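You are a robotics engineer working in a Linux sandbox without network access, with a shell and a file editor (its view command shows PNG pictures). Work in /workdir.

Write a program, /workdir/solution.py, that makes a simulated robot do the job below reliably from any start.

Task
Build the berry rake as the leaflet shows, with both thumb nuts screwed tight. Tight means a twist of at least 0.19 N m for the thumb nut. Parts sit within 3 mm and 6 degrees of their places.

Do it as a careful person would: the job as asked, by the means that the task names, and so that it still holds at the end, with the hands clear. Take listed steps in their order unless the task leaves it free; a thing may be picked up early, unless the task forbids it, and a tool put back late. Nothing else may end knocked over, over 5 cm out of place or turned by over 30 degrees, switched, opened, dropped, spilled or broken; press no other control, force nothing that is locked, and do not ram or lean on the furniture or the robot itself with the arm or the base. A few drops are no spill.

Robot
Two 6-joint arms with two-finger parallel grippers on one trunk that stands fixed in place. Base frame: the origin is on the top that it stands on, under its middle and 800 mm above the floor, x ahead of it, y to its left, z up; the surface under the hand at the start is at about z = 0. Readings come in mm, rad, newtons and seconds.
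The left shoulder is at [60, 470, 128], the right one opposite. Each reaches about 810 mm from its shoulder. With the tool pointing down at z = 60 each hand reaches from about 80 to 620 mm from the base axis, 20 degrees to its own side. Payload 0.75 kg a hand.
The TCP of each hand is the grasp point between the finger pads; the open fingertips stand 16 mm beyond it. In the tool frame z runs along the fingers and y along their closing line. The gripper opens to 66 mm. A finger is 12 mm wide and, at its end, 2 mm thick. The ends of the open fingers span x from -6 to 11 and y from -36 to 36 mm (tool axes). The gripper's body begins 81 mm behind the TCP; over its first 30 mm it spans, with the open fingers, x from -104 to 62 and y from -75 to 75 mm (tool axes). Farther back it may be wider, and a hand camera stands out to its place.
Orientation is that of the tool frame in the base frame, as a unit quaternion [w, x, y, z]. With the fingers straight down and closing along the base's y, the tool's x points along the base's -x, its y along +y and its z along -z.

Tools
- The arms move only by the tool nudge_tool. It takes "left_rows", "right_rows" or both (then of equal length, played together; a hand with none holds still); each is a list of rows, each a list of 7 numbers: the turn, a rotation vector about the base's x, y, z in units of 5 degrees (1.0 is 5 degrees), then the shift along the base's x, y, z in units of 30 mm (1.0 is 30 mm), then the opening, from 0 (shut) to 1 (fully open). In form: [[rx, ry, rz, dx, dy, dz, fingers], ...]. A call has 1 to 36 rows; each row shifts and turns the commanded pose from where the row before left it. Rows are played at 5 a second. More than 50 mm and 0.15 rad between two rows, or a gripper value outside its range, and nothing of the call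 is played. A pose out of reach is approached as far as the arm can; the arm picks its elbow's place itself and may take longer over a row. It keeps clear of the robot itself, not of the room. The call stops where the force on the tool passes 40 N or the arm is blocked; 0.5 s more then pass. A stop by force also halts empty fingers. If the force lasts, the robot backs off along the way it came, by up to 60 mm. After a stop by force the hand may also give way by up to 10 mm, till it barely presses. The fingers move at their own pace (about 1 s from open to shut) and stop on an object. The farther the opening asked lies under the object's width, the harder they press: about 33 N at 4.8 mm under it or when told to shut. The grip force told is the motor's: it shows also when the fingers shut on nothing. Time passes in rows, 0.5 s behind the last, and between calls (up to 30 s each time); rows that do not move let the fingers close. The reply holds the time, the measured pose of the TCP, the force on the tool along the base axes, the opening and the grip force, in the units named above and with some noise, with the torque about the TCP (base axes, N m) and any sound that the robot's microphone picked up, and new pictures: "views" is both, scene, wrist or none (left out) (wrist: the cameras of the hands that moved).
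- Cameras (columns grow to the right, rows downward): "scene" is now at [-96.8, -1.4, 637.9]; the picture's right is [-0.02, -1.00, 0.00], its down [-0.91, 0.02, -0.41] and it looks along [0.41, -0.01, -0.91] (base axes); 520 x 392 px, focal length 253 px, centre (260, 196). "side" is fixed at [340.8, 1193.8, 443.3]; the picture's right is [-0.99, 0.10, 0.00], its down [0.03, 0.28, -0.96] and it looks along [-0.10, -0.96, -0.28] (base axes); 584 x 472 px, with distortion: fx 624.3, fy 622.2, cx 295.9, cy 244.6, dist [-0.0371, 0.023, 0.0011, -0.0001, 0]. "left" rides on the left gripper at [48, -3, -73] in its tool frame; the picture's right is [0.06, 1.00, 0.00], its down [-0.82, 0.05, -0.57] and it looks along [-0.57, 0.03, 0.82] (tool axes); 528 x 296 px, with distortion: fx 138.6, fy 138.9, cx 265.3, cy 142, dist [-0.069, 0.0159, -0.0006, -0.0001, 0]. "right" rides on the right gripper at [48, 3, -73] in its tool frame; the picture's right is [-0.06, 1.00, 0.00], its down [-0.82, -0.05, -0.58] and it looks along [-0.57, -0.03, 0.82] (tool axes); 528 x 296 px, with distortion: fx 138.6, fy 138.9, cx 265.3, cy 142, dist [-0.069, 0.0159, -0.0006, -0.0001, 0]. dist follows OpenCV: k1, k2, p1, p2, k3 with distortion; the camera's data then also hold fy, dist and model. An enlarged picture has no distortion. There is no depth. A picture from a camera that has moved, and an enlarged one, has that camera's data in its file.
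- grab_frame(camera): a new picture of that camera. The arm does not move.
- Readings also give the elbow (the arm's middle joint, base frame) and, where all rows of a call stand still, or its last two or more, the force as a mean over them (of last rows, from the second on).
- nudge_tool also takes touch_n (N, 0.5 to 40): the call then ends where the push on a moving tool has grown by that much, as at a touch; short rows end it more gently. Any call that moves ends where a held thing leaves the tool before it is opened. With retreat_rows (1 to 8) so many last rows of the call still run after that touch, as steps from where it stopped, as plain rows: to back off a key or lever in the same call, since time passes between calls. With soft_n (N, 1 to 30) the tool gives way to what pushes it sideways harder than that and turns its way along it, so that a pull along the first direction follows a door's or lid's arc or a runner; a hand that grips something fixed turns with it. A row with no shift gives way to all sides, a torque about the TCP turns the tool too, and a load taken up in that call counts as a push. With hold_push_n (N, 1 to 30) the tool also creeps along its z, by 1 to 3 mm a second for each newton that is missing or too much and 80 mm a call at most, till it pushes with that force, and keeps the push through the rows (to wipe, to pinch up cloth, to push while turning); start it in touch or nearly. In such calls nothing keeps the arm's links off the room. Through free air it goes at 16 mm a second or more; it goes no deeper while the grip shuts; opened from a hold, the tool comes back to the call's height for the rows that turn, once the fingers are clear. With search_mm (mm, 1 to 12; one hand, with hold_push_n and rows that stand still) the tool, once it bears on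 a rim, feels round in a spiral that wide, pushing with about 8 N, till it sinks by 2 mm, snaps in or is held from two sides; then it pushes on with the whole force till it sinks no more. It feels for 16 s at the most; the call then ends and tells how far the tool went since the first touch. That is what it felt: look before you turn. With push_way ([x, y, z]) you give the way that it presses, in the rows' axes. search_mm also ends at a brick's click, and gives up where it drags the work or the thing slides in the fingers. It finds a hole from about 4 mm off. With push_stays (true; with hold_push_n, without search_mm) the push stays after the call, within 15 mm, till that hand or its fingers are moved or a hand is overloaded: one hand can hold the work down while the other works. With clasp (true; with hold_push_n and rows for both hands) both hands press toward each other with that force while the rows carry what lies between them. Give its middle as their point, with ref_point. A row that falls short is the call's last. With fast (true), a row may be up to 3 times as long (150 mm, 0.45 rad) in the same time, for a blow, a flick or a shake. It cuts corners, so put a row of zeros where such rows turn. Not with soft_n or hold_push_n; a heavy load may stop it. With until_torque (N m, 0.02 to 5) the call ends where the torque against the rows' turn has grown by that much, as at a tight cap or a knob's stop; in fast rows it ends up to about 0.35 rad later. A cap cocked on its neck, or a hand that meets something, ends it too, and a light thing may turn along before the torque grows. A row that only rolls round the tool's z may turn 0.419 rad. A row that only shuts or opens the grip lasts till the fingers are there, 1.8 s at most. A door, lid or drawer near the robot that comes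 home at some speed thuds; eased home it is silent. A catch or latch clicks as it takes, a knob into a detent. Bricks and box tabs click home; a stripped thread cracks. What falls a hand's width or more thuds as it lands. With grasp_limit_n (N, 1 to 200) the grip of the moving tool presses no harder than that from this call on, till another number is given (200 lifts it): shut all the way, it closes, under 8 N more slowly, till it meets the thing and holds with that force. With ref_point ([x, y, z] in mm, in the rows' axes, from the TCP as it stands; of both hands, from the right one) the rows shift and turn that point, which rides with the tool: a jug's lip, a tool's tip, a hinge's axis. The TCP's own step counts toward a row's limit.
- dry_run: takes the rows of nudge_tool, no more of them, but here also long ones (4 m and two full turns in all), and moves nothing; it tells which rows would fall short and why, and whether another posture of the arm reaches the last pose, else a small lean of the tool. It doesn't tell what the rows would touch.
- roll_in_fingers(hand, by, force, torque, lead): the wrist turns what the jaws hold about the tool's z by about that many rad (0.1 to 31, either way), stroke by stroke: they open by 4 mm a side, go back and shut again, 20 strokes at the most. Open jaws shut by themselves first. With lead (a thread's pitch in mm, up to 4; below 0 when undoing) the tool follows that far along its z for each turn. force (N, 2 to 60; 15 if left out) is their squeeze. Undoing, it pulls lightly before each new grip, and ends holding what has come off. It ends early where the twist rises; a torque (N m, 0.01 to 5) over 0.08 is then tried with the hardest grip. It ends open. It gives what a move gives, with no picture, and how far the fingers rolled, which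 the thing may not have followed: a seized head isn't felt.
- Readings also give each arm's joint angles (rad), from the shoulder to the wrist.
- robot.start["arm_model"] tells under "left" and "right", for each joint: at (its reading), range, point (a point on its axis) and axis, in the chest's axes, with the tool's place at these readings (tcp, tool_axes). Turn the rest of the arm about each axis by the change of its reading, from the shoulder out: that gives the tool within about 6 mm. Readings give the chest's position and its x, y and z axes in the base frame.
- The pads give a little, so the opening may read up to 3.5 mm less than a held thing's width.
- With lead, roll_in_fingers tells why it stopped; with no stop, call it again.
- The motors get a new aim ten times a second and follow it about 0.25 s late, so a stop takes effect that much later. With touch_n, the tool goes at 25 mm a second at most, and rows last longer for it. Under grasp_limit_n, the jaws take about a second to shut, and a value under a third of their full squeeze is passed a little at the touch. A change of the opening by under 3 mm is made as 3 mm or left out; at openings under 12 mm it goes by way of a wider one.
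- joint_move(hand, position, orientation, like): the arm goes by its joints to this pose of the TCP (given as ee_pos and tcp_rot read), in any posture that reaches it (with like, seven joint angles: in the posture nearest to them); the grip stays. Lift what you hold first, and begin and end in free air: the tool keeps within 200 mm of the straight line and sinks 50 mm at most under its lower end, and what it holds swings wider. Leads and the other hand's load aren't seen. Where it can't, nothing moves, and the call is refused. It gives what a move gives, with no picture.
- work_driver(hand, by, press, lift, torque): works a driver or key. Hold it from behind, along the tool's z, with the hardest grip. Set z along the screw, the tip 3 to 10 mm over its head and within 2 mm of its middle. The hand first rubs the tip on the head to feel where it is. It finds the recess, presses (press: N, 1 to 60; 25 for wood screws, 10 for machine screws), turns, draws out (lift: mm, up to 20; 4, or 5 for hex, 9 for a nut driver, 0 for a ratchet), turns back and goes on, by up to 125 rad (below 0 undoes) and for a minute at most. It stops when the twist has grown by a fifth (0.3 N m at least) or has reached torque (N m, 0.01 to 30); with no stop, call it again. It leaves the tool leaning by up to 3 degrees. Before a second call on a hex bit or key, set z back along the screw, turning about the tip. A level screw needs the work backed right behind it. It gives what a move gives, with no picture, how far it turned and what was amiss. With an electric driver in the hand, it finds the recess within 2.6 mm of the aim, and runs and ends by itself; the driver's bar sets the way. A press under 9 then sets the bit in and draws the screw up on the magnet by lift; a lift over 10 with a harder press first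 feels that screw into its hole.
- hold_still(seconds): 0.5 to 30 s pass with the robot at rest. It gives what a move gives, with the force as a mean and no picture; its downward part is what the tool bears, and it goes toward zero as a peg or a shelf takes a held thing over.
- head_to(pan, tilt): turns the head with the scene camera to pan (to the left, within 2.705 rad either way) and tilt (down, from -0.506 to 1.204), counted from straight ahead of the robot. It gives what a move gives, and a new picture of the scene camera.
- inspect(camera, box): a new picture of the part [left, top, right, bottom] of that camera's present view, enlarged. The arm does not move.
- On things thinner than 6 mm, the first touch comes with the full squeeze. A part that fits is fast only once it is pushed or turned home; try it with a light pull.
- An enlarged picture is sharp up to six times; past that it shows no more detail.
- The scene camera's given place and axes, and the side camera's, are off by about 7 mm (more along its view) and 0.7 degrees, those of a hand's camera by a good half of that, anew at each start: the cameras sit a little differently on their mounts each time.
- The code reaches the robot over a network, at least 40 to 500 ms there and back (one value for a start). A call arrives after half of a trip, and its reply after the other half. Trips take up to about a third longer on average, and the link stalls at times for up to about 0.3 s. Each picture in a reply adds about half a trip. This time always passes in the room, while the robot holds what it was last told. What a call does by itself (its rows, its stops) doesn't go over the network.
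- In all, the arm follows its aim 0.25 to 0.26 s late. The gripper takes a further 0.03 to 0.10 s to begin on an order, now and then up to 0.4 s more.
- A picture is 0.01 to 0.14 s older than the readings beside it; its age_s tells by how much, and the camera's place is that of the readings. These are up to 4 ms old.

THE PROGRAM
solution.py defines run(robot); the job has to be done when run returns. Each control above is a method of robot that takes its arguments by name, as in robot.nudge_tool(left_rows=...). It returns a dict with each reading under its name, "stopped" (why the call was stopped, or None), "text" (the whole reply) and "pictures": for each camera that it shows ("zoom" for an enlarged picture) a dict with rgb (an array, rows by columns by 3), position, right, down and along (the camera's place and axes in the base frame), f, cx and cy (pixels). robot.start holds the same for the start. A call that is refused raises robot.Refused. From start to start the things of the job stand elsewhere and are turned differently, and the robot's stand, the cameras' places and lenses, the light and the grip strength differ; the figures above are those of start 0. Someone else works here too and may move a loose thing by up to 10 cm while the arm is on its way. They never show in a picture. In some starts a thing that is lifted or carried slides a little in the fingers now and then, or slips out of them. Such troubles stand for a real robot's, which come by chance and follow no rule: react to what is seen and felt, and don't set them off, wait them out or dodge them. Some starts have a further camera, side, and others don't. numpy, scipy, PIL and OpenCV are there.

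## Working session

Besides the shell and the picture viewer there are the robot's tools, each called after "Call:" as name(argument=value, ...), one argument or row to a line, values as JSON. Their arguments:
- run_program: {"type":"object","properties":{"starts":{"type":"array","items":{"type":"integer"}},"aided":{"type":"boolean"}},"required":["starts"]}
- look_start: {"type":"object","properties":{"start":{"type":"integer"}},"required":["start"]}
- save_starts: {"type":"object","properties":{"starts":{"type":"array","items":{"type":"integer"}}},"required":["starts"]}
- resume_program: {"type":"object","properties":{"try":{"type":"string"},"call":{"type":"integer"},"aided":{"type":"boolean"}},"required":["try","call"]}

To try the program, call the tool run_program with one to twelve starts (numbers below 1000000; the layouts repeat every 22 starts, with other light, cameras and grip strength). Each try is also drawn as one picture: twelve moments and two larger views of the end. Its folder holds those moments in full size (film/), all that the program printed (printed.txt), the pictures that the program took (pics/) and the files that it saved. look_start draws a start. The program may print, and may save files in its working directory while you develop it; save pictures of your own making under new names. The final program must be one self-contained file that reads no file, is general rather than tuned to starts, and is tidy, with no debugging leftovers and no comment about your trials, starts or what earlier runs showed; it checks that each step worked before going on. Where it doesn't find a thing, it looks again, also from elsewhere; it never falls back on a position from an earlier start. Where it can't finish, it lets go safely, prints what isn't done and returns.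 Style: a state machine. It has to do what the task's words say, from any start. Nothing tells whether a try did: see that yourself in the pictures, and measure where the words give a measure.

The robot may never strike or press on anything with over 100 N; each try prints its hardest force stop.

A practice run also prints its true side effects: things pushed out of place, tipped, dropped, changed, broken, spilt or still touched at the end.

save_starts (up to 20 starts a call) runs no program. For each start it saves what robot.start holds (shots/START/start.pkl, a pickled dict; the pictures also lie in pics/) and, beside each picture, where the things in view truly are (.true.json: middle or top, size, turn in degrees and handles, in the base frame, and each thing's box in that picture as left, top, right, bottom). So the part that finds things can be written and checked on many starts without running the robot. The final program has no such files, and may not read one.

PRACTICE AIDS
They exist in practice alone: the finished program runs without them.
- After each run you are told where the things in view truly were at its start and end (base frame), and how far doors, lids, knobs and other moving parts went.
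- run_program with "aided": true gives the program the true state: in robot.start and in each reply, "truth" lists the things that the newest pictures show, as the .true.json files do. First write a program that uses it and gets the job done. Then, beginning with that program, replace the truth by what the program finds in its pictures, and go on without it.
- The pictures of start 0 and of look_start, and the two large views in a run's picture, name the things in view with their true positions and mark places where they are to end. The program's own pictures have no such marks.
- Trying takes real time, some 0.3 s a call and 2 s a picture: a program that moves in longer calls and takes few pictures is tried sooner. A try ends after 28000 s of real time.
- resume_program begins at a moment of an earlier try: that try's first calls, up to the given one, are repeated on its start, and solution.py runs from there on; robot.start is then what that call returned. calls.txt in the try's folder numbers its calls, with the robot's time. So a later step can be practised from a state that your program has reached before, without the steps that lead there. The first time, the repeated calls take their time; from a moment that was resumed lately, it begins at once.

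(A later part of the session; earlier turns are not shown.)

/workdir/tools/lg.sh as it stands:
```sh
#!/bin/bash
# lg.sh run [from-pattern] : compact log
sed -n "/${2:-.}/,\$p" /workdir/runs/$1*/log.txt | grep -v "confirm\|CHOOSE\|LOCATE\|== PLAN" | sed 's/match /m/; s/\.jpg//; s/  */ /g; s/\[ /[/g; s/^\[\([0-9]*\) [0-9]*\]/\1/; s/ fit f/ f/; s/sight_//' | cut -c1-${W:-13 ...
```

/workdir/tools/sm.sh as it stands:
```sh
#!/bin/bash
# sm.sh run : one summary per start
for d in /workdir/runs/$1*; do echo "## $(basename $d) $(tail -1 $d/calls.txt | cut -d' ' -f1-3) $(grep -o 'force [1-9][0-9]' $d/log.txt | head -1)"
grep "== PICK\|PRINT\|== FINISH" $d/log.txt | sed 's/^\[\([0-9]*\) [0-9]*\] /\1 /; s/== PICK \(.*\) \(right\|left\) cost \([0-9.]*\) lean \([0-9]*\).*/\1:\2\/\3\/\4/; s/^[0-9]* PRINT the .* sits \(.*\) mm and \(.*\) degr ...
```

Call:
run_program(
  starts=[60,62,63,64,65,66,67,68,69,70,71,72],
)

```text
start 60: the program ran to its end; ended at 1765 s after 1089 calls; force stops 0; side effects: none; picture: runs/027_start60/film.png
truly, at the start (base frame, mm): steel comb middle [263.0, -105.0, 20.0], turned -90.0 degrees; red side middle [383.0, -15.0, 41.0], turned -90.0 degrees; red side middle [328.0, -15.0, 41.0], turned -90.0 degrees; blue gate middle [223.0, -405.0, 30.0], turned -90.0 degrees; top board middle [363.0, -427.0, 28.0], turned -90.0 degrees; rake handle middle [346.0, -555.0, 42.0], turned 0.0 degrees; thumb nut middle [175.0, -82.0, 10.0], turned -19.0 degrees; thumb nut middle [271.0, -16.0, 21.0], turned 47.0 degrees; measuring jug middle [475.0, 440.0, 73.0], turned 0.0 degrees; plant label middle [328.0, 435.0, 1.0], turned -90.0 degrees; ball of twine middle [316.0, 347.0, 35.0], turned -96.0 degrees; small spray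 bottle trigger middle [280.0, -714.0, 180.0], turned to -0.0 degrees (shut 0.0, open 20.0); berry rake leaflet middle [525.0, -355.0, 133.0], turned -90.0 degrees; small spray bottle middle [270.0, -685.0, 112.0], turned 110.0 degrees; rake body middle [331.0, -255.0, 62.0], turned -90.0 degrees; dry leaf middle [426.0, 639.0, 2.0], turned -48.0 degrees
truly, at the end (base frame, mm): steel comb middle [272.0, -217.0, 30.0], turned -93.0 degrees; red side middle [322.0, -154.0, 51.0], turned -3.0 degrees; red side middle [315.0, -285.0, 51.0], turned -3.0 degrees; blue gate middle [330.0, -221.0, 60.0], turned -93.0 degrees; top board middle [351.0, -221.0, 84.0], turned -93.0 degrees; rake handle middle [365.0, -222.0, 118.0], turned -93.0 degrees; thumb nut middle [368.0, -172.0, 103.0], turned -129.0 degrees; thumb nut middle [363.0, -272.0, 102.0], turned 147.0 degrees; small spray bottle middle [270.0, -685.0, 112.0], turned 110.0 degrees; potting scoop middle [220.0, 346.0, 21.0], turned -91.0 degrees; ball of twine middle [316.0, 347.0, 35.0], turned -96.0 degrees; plant label middle [328.0, 435.0, 1.0], turned -90.0 degrees; measuring jug middle [475.0, 440.0, 73.0], turned 0.0 degrees; rake parts board middle [298.0, -255.0, 15.0], turned -90.0 degrees; grow bag rim middle [129.0, 836.0, 193.0]; berry rake leaflet middle [525.0, -355.0, 133.0], turned -90.0 degrees
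truly, parts that move: small spray bottle trigger turns from 0 (shut) to 20 (open) degrees: -0 at the start, -0 to -0 on the way, -0 at the end

start 62: the program ran to its end; ended at 1495 s after 1009 calls; force stops 0; side effects: none; picture: runs/027_start62/film.png
truly, at the start (base frame, mm): steel comb middle [263.0, -5.0, 20.0], turned -90.0 degrees; red side middle [383.0, 85.0, 41.0], turned -90.0 degrees; red side middle [328.0, 85.0, 41.0], turned -90.0 degrees; blue gate middle [223.0, -305.0, 30.0], turned -90.0 degrees; top board middle [363.0, -327.0, 28.0], turned -90.0 degrees; rake handle middle [346.0, -455.0, 42.0], turned 0.0 degrees; thumb nut middle [282.0, 169.0, 21.0], turned 75.0 degrees; thumb nut middle [243.0, 117.0, 21.0], turned -107.0 degrees; rake body middle [331.0, -155.0, 62.0], turned -90.0 degrees; berry rake leaflet middle [525.0, -255.0, 133.0], turned -90.0 degrees; rake parts board middle [298.0, -155.0, 15.0], turned -90.0 degrees; pouch top middle [519.0, 243.0, 127.0]; mycorrhizae pouch middle [459.0, 278.0, 54.0], turned -121.0 degrees; small spray bottle trigger middle [280.0, -614.0, 180.0], turned to -0.0 degrees (shut 0.0, open 20.0); small spray bottle middle [270.0, -585.0, 112.0], turned 110.0 degrees; worm castings sack middle [643.0, 129.0, 106.0], turned -125.0 degrees
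truly, at the end (base frame, mm): steel comb middle [252.0, -132.0, 30.0], turned -98.0 degrees; red side middle [306.0, -74.0, 51.0], turned -8.0 degrees; red side middle [288.0, -203.0, 51.0], turned -8.0 degrees; blue gate middle [308.0, -141.0, 60.0], turned -98.0 degrees; top board middle [329.0, -144.0, 84.0], turned -98.0 degrees; rake handle middle [344.0, -145.0, 118.0], turned -98.0 degrees; thumb nut middle [337.0, -195.0, 102.0], turned 4.0 degrees; thumb nut middle [351.0, -96.0, 103.0], turned 136.0 degrees; small spray bottle middle [270.0, -585.0, 112.0], turned 110.0 degrees; potting scoop middle [216.0, 515.0, 21.0], turned -87.0 degrees; ball of twine middle [327.0, 435.0, 35.0], turned -88.0 degrees; plant label middle [328.0, 535.0, 1.0], turned -90.0 degrees; measuring jug middle [475.0, 540.0, 73.0], turned 0.0 degrees; mycorrhizae pouch middle [459.0, 278.0, 54.0], turned -121.0 degrees; pouch top middle [519.0, 243.0, 127.0]; berry rake leaflet middle [525.0, -255.0, 133.0], turned -90.0 degrees
truly, parts that move: small spray bottle trigger turns from 0 (shut) to 20 (open) degrees: -0 at the start, -0 to -0 on the way, -0 at the end
[708] pick: the second nut is not where it was

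start 63: the program ran to its end; ended at 1345 s after 950 calls; force stops 0; side effects: none; picture: runs/027_start63/film.png
truly, at the start (base frame, mm): steel comb middle [263.0, -105.0, 20.0], turned -90.0 degrees; red side middle [383.0, -15.0, 41.0], turned -90.0 degrees; red side middle [328.0, -15.0, 41.0], turned -90.0 degrees; blue gate middle [223.0, -405.0, 30.0], turned -90.0 degrees; top board middle [363.0, -427.0, 28.0], turned -90.0 degrees; rake handle middle [346.0, -555.0, 42.0], turned 0.0 degrees; thumb nut middle [302.0, 136.0, 8.0], turned 45.0 degrees; thumb nut middle [293.0, 0.0, 21.0], turned -62.0 degrees; rake body middle [330.0, -255.0, 62.0], turned -90.0 degrees; measuring jug middle [475.0, 440.0, 73.0], turned 0.0 degrees; ball of twine middle [321.0, 335.0, 35.0], turned -89.0 degrees; rake parts board middle [298.0, -255.0, 15.0], turned -90.0 degrees; potting scoop middle [220.0, 407.0, 21.0], turned -95.0 degrees; plant label middle [328.0, 435.0, 1.0], turned -90.0 degrees; berry rake leaflet middle [525.0, -355.0, 133.0], turned -90.0 degrees; grow bag rim middle [129.0, 836.0, 193.0]
truly, at the end (base frame, mm): steel comb middle [269.0, -249.0, 30.0], turned -91.0 degrees; red side middle [316.0, -185.0, 51.0], turned 0.0 degrees; red side middle [314.0, -316.0, 51.0], turned -1.0 degrees; blue gate middle [326.0, -250.0, 60.0], turned -91.0 degrees; top board middle [347.0, -251.0, 84.0], turned -90.0 degrees; rake handle middle [362.0, -251.0, 118.0], turned -90.0 degrees; thumb nut middle [363.0, -201.0, 103.0], turned -71.0 degrees; thumb nut middle [361.0, -301.0, 102.0], turned 74.0 degrees; potting scoop middle [220.0, 407.0, 21.0], turned -95.0 degrees; small spray bottle middle [270.0, -685.0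, 112.0], turned 110.0 degrees; ball of twine middle [321.0, 335.0, 35.0], turned -89.0 degrees; plant label middle [328.0, 435.0, 1.0], turned -90.0 degrees; measuring jug middle [475.0, 440.0, 73.0], turned 0.0 degrees; rake parts board middle [298.0, -255.0, 15.0], turned -90.0 degrees; rake body middle [347.0, -251.0, 62.0], turned -91.0 degrees; grow bag rim middle [129.0, 836.0, 193.0]
truly, parts that move: small spray bottle trigger turns from 0 (shut) to 20 (open) degrees: -0 at the start, -0 to -0 on the way, -0 at the end
[145] fit: the right arm was stopped: stopped in row 4 (right hand): the held thing left the tool; the commanded pose is now the measured one

start 64: the program ran to its end; ended at 2431 s after 1597 calls; force stops 0; side effects: none; picture: runs/027_start64/film.png
truly, at the start (base frame, mm): steel comb middle [263.0, -5.0, 20.0], turned -90.0 degrees; red side middle [383.0, 85.0, 41.0], turned -90.0 degrees; red side middle [328.0, 85.0, 41.0], turned -90.0 degrees; blue gate middle [223.0, -305.0, 30.0], turned -90.0 degrees; top board middle [363.0, -327.0, 28.0], turned -90.0 degrees; rake handle middle [346.0, -455.0, 42.0], turned 0.0 degrees; thumb nut middle [138.0, 60.0, 8.0], turned 107.0 degrees; thumb nut middle [220.0, 127.0, 21.0], turned 93.0 degrees; rake body middle [330.0, -155.0, 62.0], turned -90.0 degrees; berry rake leaflet middle [525.0, -255.0, 133.0], turned -90.0 degrees; rake parts board middle [298.0, -155.0, 15.0], turned -90.0 degrees; pouch top middle [519.0, 243.0, 127.0]; mycorrhizae pouch middle [459.0, 278.0, 54.0], turned -121.0 degrees; worm castings sack middle [643.0, 129.0, 106.0], turned -125.0 degrees; sack top middle [704.0, 105.0, 332.0]; small spray bottle middle [270.0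, -585.0, 112.0], turned 110.0 degrees
truly, at the end (base frame, mm): steel comb middle [298.0, -66.0, 30.0], turned -103.0 degrees; red side middle [358.0, -12.0, 51.0], turned -13.0 degrees; red side middle [328.0, -139.0, 51.0], turned -13.0 degrees; blue gate middle [354.0, -79.0, 60.0], turned -103.0 degrees; top board middle [374.0, -82.0, 84.0], turned -103.0 degrees; rake handle middle [389.0, -86.0, 118.0], turned -103.0 degrees; thumb nut middle [377.0, -135.0, 102.0], turned -144.0 degrees; thumb nut middle [400.0, -38.0, 103.0], turned -157.0 degrees; small spray bottle middle [270.0, -585.0, 112.0], turned 110.0 degrees; ball of twine middle [322.0, 441.0, 35.0], turned -86.0 degrees; potting scoop middle [224.0, 548.0, 21.0], turned -86.0 degrees; plant label middle [328.0, 535.0, 1.0], turned -90.0 degrees; measuring jug middle [475.0, 540.0, 73.0], turned 0.0 degrees; mycorrhizae pouch middle [459.0, 278.0, 54.0], turned -121.0 degrees; pouch top middle [519.0, 243.0, 127.0]; berry rake leaflet middle [531.0, -254.0, 133.0], turned -91.0 degrees
[769] screw: the second nut does not come tight
[1006] screw: the second nut does not come tight
[1530] screw: the fingers did not get round the nut

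start 65: the program ran to its end; ended at 3140 s after 2440 calls; force stops 0; side effects: none; picture: runs/027_start65/film.png
truly, at the start (base frame, mm): steel comb middle [263.0, -105.0, 20.0], turned -90.0 degrees; red side middle [383.0, -15.0, 41.0], turned -90.0 degrees; red side middle [328.0, -15.0, 41.0], turned -90.0 degrees; blue gate middle [223.0, -405.0, 30.0], turned -90.0 degrees; top board middle [363.0, -427.0, 28.0], turned -90.0 degrees; rake handle middle [346.0, -555.0, 42.0], turned 0.0 degrees; thumb nut middle [268.0, 17.0, 21.0], turned -141.0 degrees; thumb nut middle [208.0, -2.0, 21.0], turned -11.0 degrees; measuring jug middle [475.0, 440.0, 73.0], turned 0.0 degrees; ball of twine middle [332.0, 348.0, 35.0], turned -96.0 degrees; plant label middle [328.0, 435.0, 1.0], turned -90.0 degrees; berry rake leaflet middle [525.0, -355.0, 133.0], turned -90.0 degrees; rake body middle [330.0, -255.0, 62.0], turned -90.0 degrees; rake parts board middle [298.0, -255.0, 15.0], turned -90.0 degrees; potting scoop middle [214.0, 326.0, 21.0], turned -79.0 degrees; small spray bottle trigger middle [280.0, -714.0, 180.0], turned to -0.0 degrees (shut 0.0, open 20.0)
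truly, at the end (base frame, mm): steel comb middle [327.0, -154.0, 30.0], turned -100.0 degrees; red side middle [384.0, -97.0, 51.0], turned -10.0 degrees; red side middle [361.0, -226.0, 51.0], turned -10.0 degrees; blue gate middle [383.0, -166.0, 60.0], turned 80.0 degrees; top board middle [404.0, -167.0, 84.0], turned -100.0 degrees; rake handle middle [419.0, -170.0, 118.0], turned -100.0 degrees; thumb nut middle [269.0, 18.0, 21.0], turned -141.0 degrees; thumb nut middle [410.0, -219.0, 102.0], turned 76.0 degrees; small spray bottle middle [270.0, -685.0, 112.0], turned 110.0 degrees; potting scoop middle [214.0, 326.0, 21.0], turned -79.0 degrees; ball of twine middle [332.0, 348.0, 35.0], turned -96.0 degrees; plant label middle [328.0, 435.0, 1.0], turned -90.0 degrees; measuring jug middle [475.0, 440.0, 73.0], turned 0.0 degrees; rake parts board middle [299.0, -254.0, 15.0], turned -90.0 degrees; grow bag rim middle [129.0, 836.0, 193.0]; berry rake leaflet middle [543.0, -357.0, 133.0], turned -95.0 degrees
truly, parts that move: small spray bottle trigger turns from 0 (shut) to 20 (open) degrees: -0 at the start, -0 to -0 on the way, -0 at the end
[792] screw: the first nut does not come tight
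[1022] screw: the first nut does not come tight
[1050] screw: the fingers shut to 0.0 mm on the nut
[1275] screw: the first nut does not come tight
[1506] screw: the first nut does not come tight
[1742] screw: the first nut does not come tight
[1972] screw: the first nut does not come tight
[2208] screw: the first nut does not come tight
[2436] screw: the first nut does not come tight
[2440] not done: right nut, left nut

start 66: the simulator could not run this start; take another

start 67: the program ran to its end; ended at 1339 s after 951 calls; force stops 0; side effects: none; picture: runs/027_start67/film.png
truly, at the start (base frame, mm): steel comb middle [227.0, -75.0, 20.0], turned -90.0 degrees; red side middle [383.0, -15.0, 41.0], turned -90.0 degrees; red side middle [328.0, -15.0, 41.0], turned -90.0 degrees; blue gate middle [223.0, -405.0, 30.0], turned -90.0 degrees; top board middle [363.0, -427.0, 28.0], turned -90.0 degrees; rake handle middle [346.0, -555.0, 42.0], turned 0.0 degrees; thumb nut middle [263.0, 126.0, 8.0], turned 93.0 degrees; thumb nut middle [287.0, 8.0, 21.0], turned -174.0 degrees; measuring jug middle [475.0, 440.0, 73.0], turned 0.0 degrees; berry rake leaflet middle [525.0, -355.0, 133.0], turned -90.0 degrees; rake body middle [330.0, -255.0, 62.0], turned -90.0 degrees; ball of twine middle [326.0, 346.0, 35.0], turned -88.0 degrees; plant label middle [328.0, 435.0, 1.0], turned -90.0 degrees; rake parts board middle [298.0, -255.0, 15.0], turned -90.0 degrees; dry leaf middle [426.0, 639.0, 2.0], turned -48.0 degrees; potting scoop middle [215.0, 364.0, 21.0], turned -91.0 degrees
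truly, at the end (base frame, mm): steel comb middle [245.0, -252.0, 30.0], turned -94.0 degrees; red side middle [296.0, -190.0, 51.0], turned -4.0 degrees; red side middle [286.0, -320.0, 51.0], turned -4.0 degrees; blue gate middle [302.0, -256.0, 60.0], turned 86.0 degrees; top board middle [323.0, -258.0, 84.0], turned -94.0 degrees; rake handle middle [338.0, -259.0, 118.0], turned -94.0 degrees; thumb nut middle [341.0, -209.0, 103.0], turned -39.0 degrees; thumb nut middle [334.0, -309.0, 102.0], turned -77.0 degrees; small spray bottle middle [270.0, -685.0, 112.0], turned 110.0 degrees; potting scoop middle [215.0, 364.0, 21.0], turned -91.0 degrees; ball of twine middle [326.0, 346.0, 35.0], turned -88.0 degrees; plant label middle [328.0, 435.0, 1.0], turned -90.0 degrees; measuring jug middle [475.0, 440.0, 73.0], turned 0.0 degrees; rake body middle [323.0, -258.0, 62.0], turned -94.0 degrees; rake parts board middle [298.0, -255.0, 15.0], turned -90.0 degrees; grow bag rim middle [129.0, 836.0, 193.0]
truly, parts that move: small spray bottle trigger turns from 0 (shut) to 20 (open) degrees: -0 at the start, -0 to -0 on the way, -0 at the end

start 68: the program ran to its end; ended at 1240 s after 1044 calls; force stops 0; side effects: none; picture: runs/027_start68/film.png
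truly, at the start (base frame, mm): steel comb middle [263.0, 45.0, 20.0], turned -90.0 degrees; red side middle [383.0, 135.0, 41.0], turned -90.0 degrees; red side middle [328.0, 135.0, 41.0], turned -90.0 degrees; blue gate middle [223.0, -255.0, 30.0], turned -90.0 degrees; top board middle [363.0, -277.0, 28.0], turned -90.0 degrees; rake handle middle [346.0, -405.0, 42.0], turned 0.0 degrees; thumb nut middle [169.0, 158.0, 8.0], turned -155.0 degrees; thumb nut middle [318.0, 278.0, 8.0], turned -63.0 degrees; rake body middle [330.0, -105.0, 62.0], turned -90.0 degrees; rake parts board middle [298.0, -105.0, 15.0], turned -90.0 degrees; berry rake leaflet middle [525.0, -205.0, 133.0], turned -90.0 degrees; pouch top middle [519.0, 293.0, 127.0]; mycorrhizae pouch middle [459.0, 328.0, 54.0], turned -121.0 degrees; worm castings sack middle [643.0, 179.0, 106.0], turned -125.0 degrees; sack top middle [704.0, 155.0, 332.0]; ball of twine middle [335.0, 480.0, 35.0], turned -90.0 degrees
truly, at the end (base frame, mm): steel comb middle [252.0, -87.0, 30.0], turned -96.0 degrees; red side middle [305.0, -27.0, 51.0], turned -5.0 degrees; red side middle [292.0, -157.0, 51.0], turned -5.0 degrees; blue gate middle [310.0, -92.0, 60.0], turned -95.0 degrees; top board middle [330.0, -95.0, 84.0], turned -95.0 degrees; rake handle middle [345.0, -97.0, 118.0], turned -95.0 degrees; thumb nut middle [350.0, -47.0, 103.0], turned -160.0 degrees; thumb nut middle [340.0, -146.0, 102.0], turned 3.0 degrees; small spray bottle trigger middle [278.0, -564.0, 180.0], turned to -0.0 degrees (shut 0.0, open 20.0); small spray bottle middle [270.0, -534.0, 112.0], turned 106.0 degrees; potting scoop middle [218.0, 455.0, 21.0], turned -94.0 degrees; ball of twine middle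 [335.0, 480.0, 35.0], turned -90.0 degrees; plant label middle [328.0, 585.0, 1.0], turned -90.0 degrees; measuring jug middle [475.0, 590.0, 73.0], turned 0.0 degrees; mycorrhizae pouch middle [459.0, 328.0, 54.0], turned -121.0 degrees; pouch top middle [519.0, 293.0, 127.0]
truly, parts that move: small spray bottle trigger turns from 0 (shut) to 20 (open) degrees: -0 at the start, -0 to -0 on the way, -0 at the end

start 69: the program ran to its end; ended at 1506 s after 1148 calls; force stops 0; side effects: none; picture: runs/027_start69/film.png
truly, at the start (base frame, mm): steel comb middle [216.0, 124.0, 20.0], turned 98.0 degrees; red side middle [383.0, 185.0, 41.0], turned -90.0 degrees; red side middle [328.0, 185.0, 41.0], turned -90.0 degrees; blue gate middle [223.0, -205.0, 30.0], turned -90.0 degrees; top board middle [363.0, -227.0, 28.0], turned -90.0 degrees; rake handle middle [346.0, -355.0, 42.0], turned 0.0 degrees; thumb nut middle [249.0, 288.0, 21.0], turned -153.0 degrees; thumb nut middle [245.0, 345.0, 8.0], turned 45.0 degrees; rake body middle [330.0, -55.0, 62.0], turned -90.0 degrees; rake parts board middle [298.0, -55.0, 15.0], turned -90.0 degrees; berry rake leaflet middle [525.0, -155.0, 133.0], turned -90.0 degrees; pouch top middle [519.0, 343.0, 127.0]; mycorrhizae pouch middle [459.0, 378.0, 54.0], turned -121.0 degrees; worm castings sack middle [643.0, 229.0, 106.0], turned -125.0 degrees; ball of twine middle [316.0, 535.0, 35.0], turned -95.0 degrees; sack top middle [704.0, 205.0, 332.0]
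truly, at the end (base frame, mm): steel comb middle [236.0, -32.0, 30.0], turned -95.0 degrees; red side middle [287.0, 30.0, 51.0], turned -5.0 degrees; red side middle [276.0, -101.0, 51.0], turned -5.0 degrees; blue gate middle [293.0, -36.0, 60.0], turned -95.0 degrees; top board middle [314.0, -39.0, 84.0], turned -94.0 degrees; rake handle middle [328.0, -39.0, 118.0], turned -95.0 degrees; thumb nut middle [333.0, 10.0, 103.0], turned 53.0 degrees; thumb nut middle [324.0, -90.0, 102.0], turned -143.0 degrees; small spray bottle trigger middle [280.0, -514.0, 180.0], turned to -0.0 degrees (shut 0.0, open 20.0); small spray bottle middle [270.0, -485.0, 112.0], turned 110.0 degrees; ball of twine middle [316.0, 535.0, 35.0], turned -95.0 degrees; potting scoop middle [212.0, 636.0, 21.0], turned -93.0 degrees; plant label middle [328.0, 635.0, 1.0], turned -90.0 degrees; mycorrhizae pouch middle [459.0, 378.0, 54.0], turned -121.0 degrees; pouch top middle [519.0, 343.0, 127.0]; measuring jug middle [475.0, 640.0, 73.0], turned 0.0 degrees
truly, parts that move: small spray bottle trigger turns from 0 (shut) to 20 (open) degrees: -0 at the start, -0 to -0 on the way, -0 at the end
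[231] fit: the near side does not go in
[555] pick: the first nut is not where it was

start 70: the program ran to its end; ended at 129 s after 91 calls; force stops 0; side effects: none; picture: runs/027_start70/film.png
truly, at the start (base frame, mm): steel comb middle [263.0, 95.0, 20.0], turned -90.0 degrees; red side middle [383.0, 185.0, 41.0], turned -90.0 degrees; red side middle [328.0, 185.0, 41.0], turned -90.0 degrees; blue gate middle [223.0, -205.0, 30.0], turned -90.0 degrees; top board middle [363.0, -227.0, 28.0], turned -90.0 degrees; rake handle middle [346.0, -355.0, 42.0], turned 0.0 degrees; thumb nut middle [160.0, 129.0, 8.0], turned 149.0 degrees; thumb nut middle [278.0, 242.0, 21.0], turned -70.0 degrees; rake body middle [330.0, -55.0, 62.0], turned -90.0 degrees; rake parts board middle [298.0, -55.0, 15.0], turned -90.0 degrees; berry rake leaflet middle [525.0, -155.0, 133.0], turned -90.0 degrees; pouch top middle [519.0, 343.0, 127.0]; mycorrhizae pouch middle [459.0, 378.0, 54.0], turned -121.0 degrees; worm castings sack middle [643.0, 229.0, 106.0], turned -125.0 degrees; small spray bottle middle [270.0, -485.0, 112.0], turned 110.0 degrees; small spray bottle trigger middle [280.0, -514.0, 180.0], turned to -0.0 degrees (shut 0.0, open 20.0)
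truly, at the end (base frame, mm): steel comb middle [264.0, 89.0, 20.0], turned -91.0 degrees; red side middle [383.0, 185.0, 41.0], turned -90.0 degrees; red side middle [328.0, 185.0, 41.0], turned -90.0 degrees; blue gate middle [223.0, -205.0, 30.0], turned -90.0 degrees; top board middle [363.0, -227.0, 28.0], turned -90.0 degrees; rake handle middle [346.0, -355.0, 42.0], turned 0.0 degrees; thumb nut middle [160.0, 129.0, 8.0], turned 149.0 degrees; thumb nut middle [278.0, 242.0, 21.0], turned -70.0 degrees; small spray bottle trigger middle [280.0, -514.0, 180.0], turned to -0.0 degrees (shut 0.0, open 20.0); small spray bottle middle [270.0, -485.0, 112.0], turned 110.0 degrees; potting scoop middle [231.0, 488.0, 21.0], turned -85.0 degrees; ball of twine middle [335.0, 530.0, 35.0], turned -90.0 degrees; mycorrhizae pouch middle [459.0, 378.0, 54.0], turned -121.0 degrees; plant label middle [328.0, 635.0, 1.0], turned -90.0 degrees; pouch top middle [519.0, 343.0, 127.0]; measuring jug middle [475.0, 640.0, 73.0], turned 0.0 degrees
truly, parts that move: small spray bottle trigger turns from 0 (shut) to 20 (open) degrees: -0 at the start, -0 to -0 on the way, -0 at the end
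[88] fit: the right arm was stopped: stopped in row 5 (right hand): the held thing left the tool; the commanded pose is now the measured one
[88] recover: out of reach
[88] recover: out of reach
[88] recover: out of reach
[88] recover: out of reach
[88] recover: out of reach
[88] recover: out of reach
[88] recover: out of reach
[88] recover: out of reach
[88] give_up: out of reach
[91] not done: comb, right side, left side, gate, top board, handle, right nut, left nut

start 71: the program ran to its end; ended at 1782 s after 1536 calls; force stops 0; side effects: none; picture: runs/027_start71/film.png
truly, at the start (base frame, mm): steel comb middle [236.0, -4.0, 20.0], turned -10.0 degrees; red side middle [383.0, 85.0, 41.0], turned -90.0 degrees; red side middle [328.0, 85.0, 41.0], turned -90.0 degrees; blue gate middle [223.0, -305.0, 30.0], turned -90.0 degrees; top board middle [363.0, -327.0, 28.0], turned -90.0 degrees; rake handle middle [346.0, -455.0, 42.0], turned 0.0 degrees; thumb nut middle [174.0, 114.0, 11.0], turned 175.0 degrees; thumb nut middle [128.0, 72.0, 8.0], turned 140.0 degrees; berry rake leaflet middle [525.0, -255.0, 133.0], turned -90.0 degrees; rake body middle [330.0, -155.0, 62.0], turned -90.0 degrees; pouch top middle [519.0, 243.0, 127.0]; rake parts board middle [298.0, -155.0, 15.0], turned -90.0 degrees; mycorrhizae pouch middle [459.0, 278.0, 54.0], turned -121.0 degrees; worm castings sack middle [643.0, 129.0, 106.0], turned -125.0 degrees; small spray bottle trigger middle [280.0, -614.0, 180.0], turned to -0.0 degrees (shut 0.0, open 20.0); small spray bottle middle [270.0, -585.0, 112.0], turned 110.0 degrees
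truly, at the end (base frame, mm): steel comb middle [254.0, -137.0, 30.0], turned -103.0 degrees; red side middle [314.0, -83.0, 51.0], turned -12.0 degrees; red side middle [285.0, -211.0, 51.0], turned -13.0 degrees; blue gate middle [310.0, -149.0, 60.0], turned -102.0 degrees; top board middle [331.0, -154.0, 84.0], turned -102.0 degrees; rake handle middle [346.0, -157.0, 118.0], turned -102.0 degrees; thumb nut middle [356.0, -108.0, 103.0], turned 129.0 degrees; thumb nut middle [334.0, -206.0, 102.0], turned -91.0 degrees; small spray bottle middle [270.0, -585.0, 112.0], turned 110.0 degrees; ball of twine middle [314.0, 433.0, 35.0], turned -94.0 degrees; potting scoop middle [222.0, 462.0, 21.0], turned -90.0 degrees; plant label middle [328.0, 535.0, 1.0], turned -90.0 degrees; measuring jug middle [475.0, 540.0, 73.0], turned 0.0 degrees; mycorrhizae pouch middle [459.0, 278.0, 54.0], turned -121.0 degrees; pouch top middle [519.0, 243.0, 127.0]; berry rake leaflet middle [525.0, -255.0, 133.0], turned -90.0 degrees
truly, parts that move: small spray bottle trigger turns from 0 (shut) to 20 (open) degrees: -0 at the start, -0 to -0 on the way, -0 at the end
[80] pick: the comb is not where it was
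[434] fit: the comb does not go on

start 72: the program ran to its end; ended at 1574 s after 1082 calls; force stops 0; side effects: none; picture: runs/027_start72/film.png
truly, at the start (base frame, mm): steel comb middle [150.0, 203.0, 12.0], turned -92.0 degrees; red side middle [383.0, 185.0, 41.0], turned -90.0 degrees; red side middle [328.0, 185.0, 41.0], turned -90.0 degrees; blue gate middle [223.0, -205.0, 30.0], turned -90.0 degrees; top board middle [363.0, -227.0, 28.0], turned -90.0 degrees; rake handle middle [346.0, -355.0, 42.0], turned 0.0 degrees; thumb nut middle [271.0, 293.0, 21.0], turned -51.0 degrees; thumb nut middle [278.0, 99.0, 21.0], turned 29.0 degrees; pouch top middle [519.0, 343.0, 127.0]; mycorrhizae pouch middle [459.0, 378.0, 54.0], turned -121.0 degrees; rake body middle [331.0, -55.0, 62.0], turned -90.0 degrees; rake parts board middle [298.0, -55.0, 15.0], turned -90.0 degrees; ball of twine middle [316.0, 525.0, 35.0], turned -93.0 degrees; berry rake leaflet middle [525.0, -155.0, 133.0], turned -90.0 degrees; measuring spoon middle [510.0, 506.0, 4.0], turned -25.0 degrees; worm castings sack middle [643.0, 229.0, 106.0], turned -125.0 degrees
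truly, at the end (base frame, mm): steel comb middle [241.0, -24.0, 30.0], turned -105.0 degrees; red side middle [303.0, 28.0, 51.0], turned -16.0 degrees; red side middle [267.0, -98.0, 51.0], turned -16.0 degrees; blue gate middle [296.0, -39.0, 60.0], turned -106.0 degrees; top board middle [316.0, -44.0, 84.0], turned -105.0 degrees; rake handle middle [331.0, -48.0, 118.0], turned -105.0 degrees; thumb nut middle [344.0, 0.0, 103.0], turned 10.0 degrees; thumb nut middle [317.0, -96.0, 102.0], turned 170.0 degrees; small spray bottle trigger middle [280.0, -514.0, 180.0], turned to -0.0 degrees (shut 0.0, open 20.0); small spray bottle middle [270.0, -485.0, 112.0], turned 110.0 degrees; ball of twine middle [316.0, 525.0, 35.0], turned -93.0 degrees; potting scoop middle [209.0, 598.0, 21.0], turned -92.0 degrees; mycorrhizae pouch middle [459.0, 378.0, 54.0], turned -121.0 degrees; plant label middle [325.0, 625.0, 1.0], turned -92.0 degrees; pouch top middle [519.0, 343.0, 127.0]; measuring jug middle [475.0, 640.0, 73.0], turned 0.0 degrees
truly, parts that move: small spray bottle trigger turns from 0 (shut) to 20 (open) degrees: -0 at the start, -0 to -0 on the way, -0 at the end
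```

```bash
cd /workdir
tools/sm.sh 027; W=170 tools/lg.sh 027_start65 "== SCREW" | grep -v " f[0-9]" | grep -v "relax surround" | head -110
```

```text
## 027_start60 1089 1764.9 s force 24
75 comb:R/2.7/15 (1.8,1.1) 132 near side:R/0.2/0 (1.1,0.4) 186 far side:R/1.6/0 (1.0,0.5) 244 gate:R (1.1,0.4) 287 top:R/3.8/0 (0.3,0.4) 335 handle:R (1.5,0.2) 416 nut:R/5.3/0 (0.8,0.3) 668 TIGHT-0.2 685 nut:R/5.7/0 688 nut:R/8.8/0 (0.7,0.0) 944 TIGHT0.2 1086 == FINISH  1089 !!the rake is built and both nuts are tight 
## 027_start62 1009 1495.2 s force 24
74 comb:R/2.8/15 (1.3,0.7) 119 near side:R/3.6/15 (0.2,0.4) 172 far side:L/4.6/30 (0.9,0.3) 225 gate:R (0.9,0.4) 263 top:R/3.8/0 (0.6,0.3) 322 handle:R (0.6,0.7) 398 nut:L/5.0/0 426 nut:R/5.0/0 (0.6,0.2) 675 TIGHT-0.1 679 nut:L/5.2/0 705 nut:R/4.3/0 708 !!pick: the nut is not where it was 716 nut:R/4.6/0 (0.9,0.1) 985 TIGHT0.4 1006 == FINISH  1009 !!the rake is built and both nuts are tight 
## 027_start63 950 1345.2 s force 33
74 comb:R/2.9/15 (1.4,0.4) 127 near side:R/0.2/0 145 !!fit: the right arm was stopped: stopped in row 4 (right hand): the held thing left the tool; the commanded pose is now the measured one 155 near side:R/0.2/0 178 !!slid near side [ 0.  9.  0. -3. -2. 11.] 184 !!slid near side [-0. 12.  0. -1. -0.  0.] (0.9,0.3) 214 far side:R/1.0/0 (1.2,0.4) 263 gate:R (0.6,0.3) 299 top:R/3.8/0 (0.7,0.1) 346 handle:R (0.7,0.5) 405 nut:R/4.9/0 (0.7,0.2) 649 TIGHT-0.3 652 nut:L/5.9/0 684 nut:R/4.1/0 (0.8,0.1) 928 TIGHT0.1 947 == FINISH  950 !!the rake is built and both nuts are tight 
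## 027_start64 1597 2430.7 s force 23
76 comb:R/2.7/15 (0.8,0.3) 131 near side:R/3.4/15 (0.3,0.5) 184 far side:L/4.8/30 (0.8,0.4) 237 gate:R (0.7,1.2) 279 top:R/3.8/0 (0.9,0.3) 324 handle:R (0.5,0.1) 368 nut:R/5.2/0 (0.9,0.2) 769 !!screw: the nut does not come tight 1006 !!screw: the nut does not come tight 1137 TIGHT0.3 1141 nut:L/4.9/0 1168 nut:R/5.8/0 (1.5,0.1) 1530 !!screw: the fingers did not get round the nut 1573 TIGHT1.3 1594 == FINISH  1597 !!the rake is built and both nuts are tight 
## 027_start65 2440 3139.5 s force 23
74 comb:R/2.7/15 (1.0,0.6) 131 near side:R/0.2/0 (0.9,0.3) 177 far side:R/1.6/0 193 !!slid far side [ -0. -13.   0.  -2.  -0.   2.] 232 !!slid far side [ 0.  5.  0.  0.  0. -4.] (1.6,0.6) 265 gate:R (1.3,0.4) 305 top:R/3.8/0 (0.5,0.4) 349 handle:R (0.6,0.4) 401 nut:R/4.9/0 (0.6,0.1) 792 !!screw: the nut does not come tight 1022 !!screw: the nut does not come tight 1050 !!screw: the fingers shut to 0.0 mm on the nut 1275 !!screw: the nut does not come tight 1506 !!screw: the nut does not come tight 1742 !!screw: the nut does not come tight 1972 !!screw: the nut does not come tight 2208 !!screw: the nut does not come tight 2436 !!screw: the nut does not come tight 2440 !!not done: right nut, left nut 
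## 027_start67 951 1338.9 s force 33
74 comb:R 128 !!slid comb [-1.  0.  0. 14.  0.  0.] (0.5,0.5) 162 near side:R/0.2/0 (1.0,0.4) 213 far side:R/0.8/0 228 !!slid far side [ 0. -9.  0. -2. -0.  3.] (1.2,0.5) 266 gate:R (0.9,0.3) 304 top:R/3.8/0 (0.8,0.2) 346 handle:R (1.3,0.4) 412 nut:R/5.5/0 (0.8,0.2) 659 TIGHT0.0 663 nut:L/5.1/0 696 nut:R/4.9/0 (0.9,0.0) 925 TIGHT0.3 948 == FINISH  951 !!the rake is built and both nuts are tight 
## 027_start68 1044 1239.7 s force 29
74 comb:R/3.1/15 (1.3,0.5) 123 near side:L/1.5/0 (0.6,0.6) 179 near side:R (0.6,0.3) 233 far side:L/1.5/0 245 !!slid far side [ 0. -1.  0. -3.  0.  4.] (0.5,0.2) 304 gate:R (0.3,0.4) 344 top:R/3.8/0 (0.7,0.2) 392 handle:R (1.5,0.4) 438 nut:L/5.0/0 469 nut:R/4.6/0 (1.0,0.3) 728 TIGHT0.3 731 nut:L/5.0/0 759 nut:R/3.8/0 (1.2,0.1) 1020 TIGHT0.6 1041 == FINISH  1044 !!the rake is built and both nuts are tight 
## 027_start69 1148 1506.2 s force 28
77 comb:L/1.8/15 (0.5,0.4) 131 near side:L/0.1/0 191 !!slid near side [-0.  6. -0. -1. -0. -1.] 227 !!slid near side [ 0.  6. -0. -0.  0. -1.] 231 !!fit: the near side does not go in 256 !!slid near side [  0. -13.   0.  -0.  -0.   1.] (1.0,0.5) 306 near side:R (1.4,0.4) 354 far side:L (1.3,0.5) 410 gate:R (1.1,0.3) 448 top:R/3.8/0 (0.2,0.4) 504 handle:R (1.1,0.4) 552 nut:L/5.1/0 555 !!pick: the nut is not where it was 564 nut:L/5.1/0 592 nut:R/5.3/0 (0.6,0.4) 848 TIGHT-0.3 852 nut:L/5.9/0 (0.8,0.3) 1116 TIGHT0.3 1145 == FINISH  1148 !!the rake is built and both nuts are tight 
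## 027_start70 91 128.9 s force 33
75 comb:R/3.1/15 88 !!fit: the right arm was stopped: stopped in row 5 (right hand): the held thing left the tool; the commanded pose is now the measured one 88 !!recover: out of reach 88 !!recover: out of reach 88 !!recover: out of reach 88 !!recover: out of reach 88 !!recover: out of reach 88 !!recover: out of reach 88 !!recover: out of reach 88 !!recover: out of reach 88 !!give_up: out of reach 91 !!not done: comb, right side, left side, gate, top board, handle, right nut, left nut 
## 027_start71 1536 1782.2 s force 29
77 comb:R/0.1/0 80 !!pick: the comb is not where it was 91 comb:L/4.3/42 434 !!fit: the comb does not go on (1.2,1.1) 731 near side:R/3.4/15 (0.3,0.8) 782 far side:L/4.9/30 800 !!slid far side [ 1. -4. -0.  0. -0.  6.] (0.6,0.4) 830 gate:R (0.8,0.3) 872 top:R/3.8/0 (0.7,0.3) 921 handle:R (0.4,0.2) 972 nut:R/5.2/0 (0.6,0.2) 1237 TIGHT-0.2 1240 nut:L/11.2/0 1266 nut:R/4.5/0 (0.7,0.1) 1512 TIGHT0.2 1533 == FINISH  1536 !!the rake is built and both nuts are tight 
## 027_start72 1082 1573.8 s force 33
77 comb:L/2.3/15 (1.6,0.9) 128 near side:L 145 !!slid near side [ 0. -2.  0. -5.  1.  7.] (0.7,0.6) 186 near side:R/0.5/0 (0.8,0.2) 243 far side:L 261 !!slid far side [-0. -2.  0. -2.  1.  4.] (0.1,0.7) 300 gate:R (0.5,0.3) 344 top:R/3.8/0 (0.3,0.3) 399 handle:R (0.3,0.2) 451 nut:L/5.2/0 481 nut:R/6.1/0 (0.8,0.2) 723 TIGHT0.2 727 nut:L/6.0/0 (1.0,0.7) 1045 TIGHT0.1 1079 == FINISH  1082 !!the rake is built and both nuts are tight 
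436 == SCREW 
441 body [326.4 -253.3 13. ] yaw -0.1 tilt 0.1
441 nut in tool [-0.7 -1.4 43.5] h 5.0 yaw 0 [] []
444 sink 3.0>2.4 [0.1 -0.2] F [2. -0. 2.]
445 sink 3.0>2.7 [0.2 0.7] F [1. 0. 2.]
446 sink 3.0>3.7 [0.1 0.7] F [1. 1. 3.]
447 sink 3.0>3.1 [-0.3 -0.7] F [2. -1. 3.]
448 sink 1.8>2.2 [0. -0.3] F [1. 1. 3.]
449 relax ease push [0. 0. 0.] moved [-0.8 -0.3 -0.3] F [-0. -0. 0.]
474 body [327.2 -253.9 13. ] yaw -0.7 tilt 0.1
474 nut in tool [-0.1 -0.2 14.2] h 4.2 yaw 3 [] []
500 body [326.4 -254.7 13. ] yaw -1.3 tilt 0.1
500 nut in tool [-0.1 -0.2 15. ] h 3.2 yaw 3 [] []
526 body [325.8 -255. 12.9] yaw -1.9 tilt 0.1
526 nut in tool [0.9 -0.2 16. ] h 2.4 yaw 5 [] []
555 body [326. -255.2 12.9] yaw -2.2 tilt 0.1
555 nut in tool [-0.2 0.5 14.6] h 1.2 yaw 4 [] []
581 body [326.1 -255.5 12.9] yaw -2.4 tilt 0.1
581 nut in tool [-0.9 0.5 15.1] h 0.2 yaw 5 [] []
592 STOPPED nudge_tool stopped in row 10 (right hand): the torque grew by the amount asked; the commanded pose is now the measured one
592 roll 60 went 54 {'until_torque': 0.08} M -0.14 F [0.4 0.9 1.4] open 24.8 z 118.0 True
593 relax ease push [-3.6 -1.7 0.6] moved [1.8 0.9 0. ] F [-4. -2. 1.]
596 body [327.3 -254.8 12.9] yaw -1.9 tilt 0.1
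596 nut in tool [2.5 2. 15.5] h 0.0 yaw 10 [] []
599 sink 2.0>0.1 [0.1 0.1] F [-3. -0. 8.]
600 sink 2.0>0.1 [0.3 0.1] F [-2. -1. 13.]
601 roll 30 went 30 {'until_torque': 0.22} M 0.22 F [-2.1 -1.6 8.3] open 24.8 z 116.8 False
602 relax ease push [-1.2 -0.8 -1.8] moved [-0. -0.1 -0. ] F [-2. -0. 5.]
605 body [328.3 -254.6 13. ] yaw -1.7 tilt 0.1
605 nut in tool [2.6 2.5 14.1] h 0.0 yaw 13 [] []
610 settle True 4 [[0.8, 0.8, 1.0]]
613 sink 2.0>0.1 [0. 0.] F [1. 1. 8.]
614 sink 2.0>0.1 [0.2 0.1] F [-2. 0. 10.]
615 roll 30 went 30 {'until_torque': 0.22} M 0.09 F [1.7 0.9 5.3] open 24.8 z 116.3 False
616 relax ease push [-0.5 -0.3 -1.2] moved [0. 0.1 0. ] F [1. 2. -1.]
619 body [329.1 -254.4 12.9] yaw -1.6 tilt 0.1
619 nut in tool [0.6 1.1 14.1] h 0.0 yaw 8 [] []
622 sink 2.0>0.1 [-0. 0.1] F [1. 1. 6.]
623 sink 2.0>0.0 [0. 0.] F [-1. -1. 12.]
624 roll 30 went 30 {'until_torque': 0.22} M 0.14 F [0.3 -0.4 1.7] open 24.8 z 114.7 False
625 relax ease push [-0.2 -1. -1.4] moved [0. 0.1 0.1] F [2. 2. 2.]
628 body [329.4 -254.2 13. ] yaw -1.5 tilt 0.1
628 nut in tool [1.7 1.8 11.9] h 0.0 yaw 4 [] []
635 sink 2.0>0.0 [0.2 -0.2] F [-0. 1. 7.]
636 sink 2.0>0.1 [0.3 -0.2] F [-3. -1. 9.]
637 sink 2.0>0.1 [0.4 0. ] F [-3. -0. 11.]
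638 roll 30 went 29 {'until_torque': 0.22} M 0.28 F [-6. -4.2 8.7] open 24.1 z 114.4 False
639 relax ease push [-1.3 1.8 -2.8] moved [0.1 -0.1 0.1] F [2. 2. 2.]
642 body [332.4 -251.8 12.9] yaw -1.2 tilt 0.0
642 nut in tool [-5.9 1.5 11.6] h 0.0 yaw 1 [] []
649 sink 2.0>0.1 [-0. -0.] F [-1. 0. 4.]
650 sink 2.0>0.0 [-0. -0.] F [-1. 1. 6.]
651 sink 2.0>0.2 [0.1 0.1] F [-2. -1. 12.]
652 roll 30 went 30 {'until_torque': 0.22} M 0.17 F [2. 0. 4.8] open 24.4 z 112.9 False
653 relax ease push [-1.1 -0.8 -1.8] moved [-0.1 0.1 0.1] F [2. 1. 0.]
656 body [332.7 -251.8 12.9] yaw -1.2 tilt 0.1
656 nut in tool [2.6 1.7 10.5] h 0.0 yaw 0 [] []
662 sink 2.0>0.1 [-0. -0.] F [1. 2. 7.]
663 sink 2.0>0.1 [0.1 0. ] F [1. 1. 9.]
664 sink 2.0>0.1 [0.2 -0. ] F [-4. -2. 8.]
665 sink 2.0>0.1 [0.2 -0. ] F [-4. -3. 13.]
666 roll 30 went 30 {'until_torque': 0.22} M 0.3 F [-2.8 -4.6 9.4] open 24.1 z 113.7 False
667 relax ease push [0.6 2.5 -3.3] moved [-0. 0.1 0.2] F [5. 3. 2.]
670 body [335.9 -249.7 13. ] yaw -0.7 tilt 0.1
670 nut in tool [-5.2 1.7 11.2] h 0.0 yaw 28 [] []
675 sink 2.0>0.1 [0.1 0. ] F [0. -0. 7.]
676 sink 2.0>-0.0 [0.2 0.1] F [-0. 0. 10.]
677 roll 30 went 30 {'until_torque': 0.22} M 0.28 F [-0.1 -2.4 7.7] open 24.1 z 117.3 False
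678 relax ease push [-1.3 2.9 -2.1] moved [0. 0.1 0.1] F [4. 3. 1.]
681 body [337.4 -246.1 13. ] yaw -0.3 tilt 0.1
681 nut in tool [-4.7 1.9 14.5] h 0.0 yaw 26 [] []
687 sink 2.0>0.1 [0.2 0. ] F [1. 0. 8.]
688 sink 2.0>0.1 [0.3 0.1] F [0. -1. 9.]
689 roll 30 went 29 {'until_torque': 0.22} M 0.28 F [-1.4 -1.8 9.5] open 24.1 z 117.2 False
690 relax ease push [-2.6 0.8 -2.5] moved [-0. 0. -0.] F [-2. -1. 3.]
693 body [340.2 -242.1 13. ] yaw -0.5 tilt 0.1
693 nut in tool [-5.1 2.2 14.6] h 0.0 yaw 25 [] []
698 sink 2.0>0.1 [-0. -0.] F [-2. -1. 3.]
699 sink 2.0>-0.0 [-0. 0.1] F [-1. 1. 6.]
700 sink 2.0>0.1 [0.2 0.1] F [-2. -2. 10.]
701 roll 30 went 29 {'until_torque': 0.22} M 0.29 F [-2.7 -4.7 8.1] open 24.1 z 115.1 False
702 relax ease push [-1.6 2.7 -3. ] moved [-0. 0. 0.1] F [0. -0. 0.]
705 body [341.4 -239.6 12.9] yaw -0.9 tilt 0.0
705 nut in tool [-6. 0.9 12.7] h 0.0 yaw 23 [] []
711 sink 2.0>0.1 [-0. 0.1] F [-3. -2. 2.]
712 sink 2.0>-0.0 [-0. 0.1] F [-2. -1. 7.]
713 sink 2.0>0.1 [0.3 0. ] F [-2. -2. 11.]
714 roll 30 went 29 {'until_torque': 0.22} M 0.3 F [-2. -3.4 11. ] open 24.1 z 115.7 False
715 relax ease push [-1.5 2.2 -3.6] moved [-0.2 -0.2 0. ] F [-4. -2. 0.]
718 body [344.2 -236.3 13. ] yaw -1.1 tilt 0.1
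718 nut in tool [-6.2 1.1 13.1] h 0.0 yaw 22 [] []
723 sink 2.0>-0.1 [0.5 0.2] F [0. 0. 8.]
724 sink 2.0>-0.0 [0.5 0.3] F [-2. -0. 8.]
725 sink 2.0>0.2 [0.5 0.4] F [-1. -0. 7.]
726 sink 2.0>0.3 [0.4 0.4] F [-2. -2. 11.]
727 roll 30 went 30 {'until_torque': 0.22} M 0.29 F [-0.4 -1.2 11.3] open 24.1 z 114.6 False
728 relax ease push [-1. 3. -3.5] moved [-0. 0. 0.1] F [-1. -1. 2.]
731 body [345. -235.7 13. ] yaw -0.9 tilt 0.1
731 nut in tool [-4.8 1.2 12.1] h 0.0 yaw 21 [] []
738 sink 2.0>0.0 [0.2 0. ] F [1. 1. 9.]
739 sink 2.0>0.1 [0.3 0.1] F [-3. -2. 9.]
740 sink 2.0>0.0 [0.4 0.2] F [-3. -2. 14.]
741 roll 30 went 30 {'until_torque': 0.22} M 0.28 F [0.6 -3.1 11.7] open 24.1 z 114.9 False
742 relax ease push [-1.9 2. -2.5] moved [-0. -0.1 0. ] F [-1. -1. 1.]
745 body [347. -233.2 13. ] yaw -1.4 tilt 0.1
745 nut in tool [-4.7 -0. 12.1] h 0.0 yaw 20 [] []
751 sink 2.0>0.1 [-0. -0.] F [2. 2. 7.]
752 sink 2.0>0.2 [0.2 -0.1] F [-0. 1. 10.]
753 roll 30 went 30 {'until_torque': 0.22} M 0.19 F [0.2 0.2 4.9] open 24.4 z 114.9 False
754 relax ease push [-0.6 -0.2 -1.2] moved [0. 0.1 0.1] F [2. 1. -0.]
```

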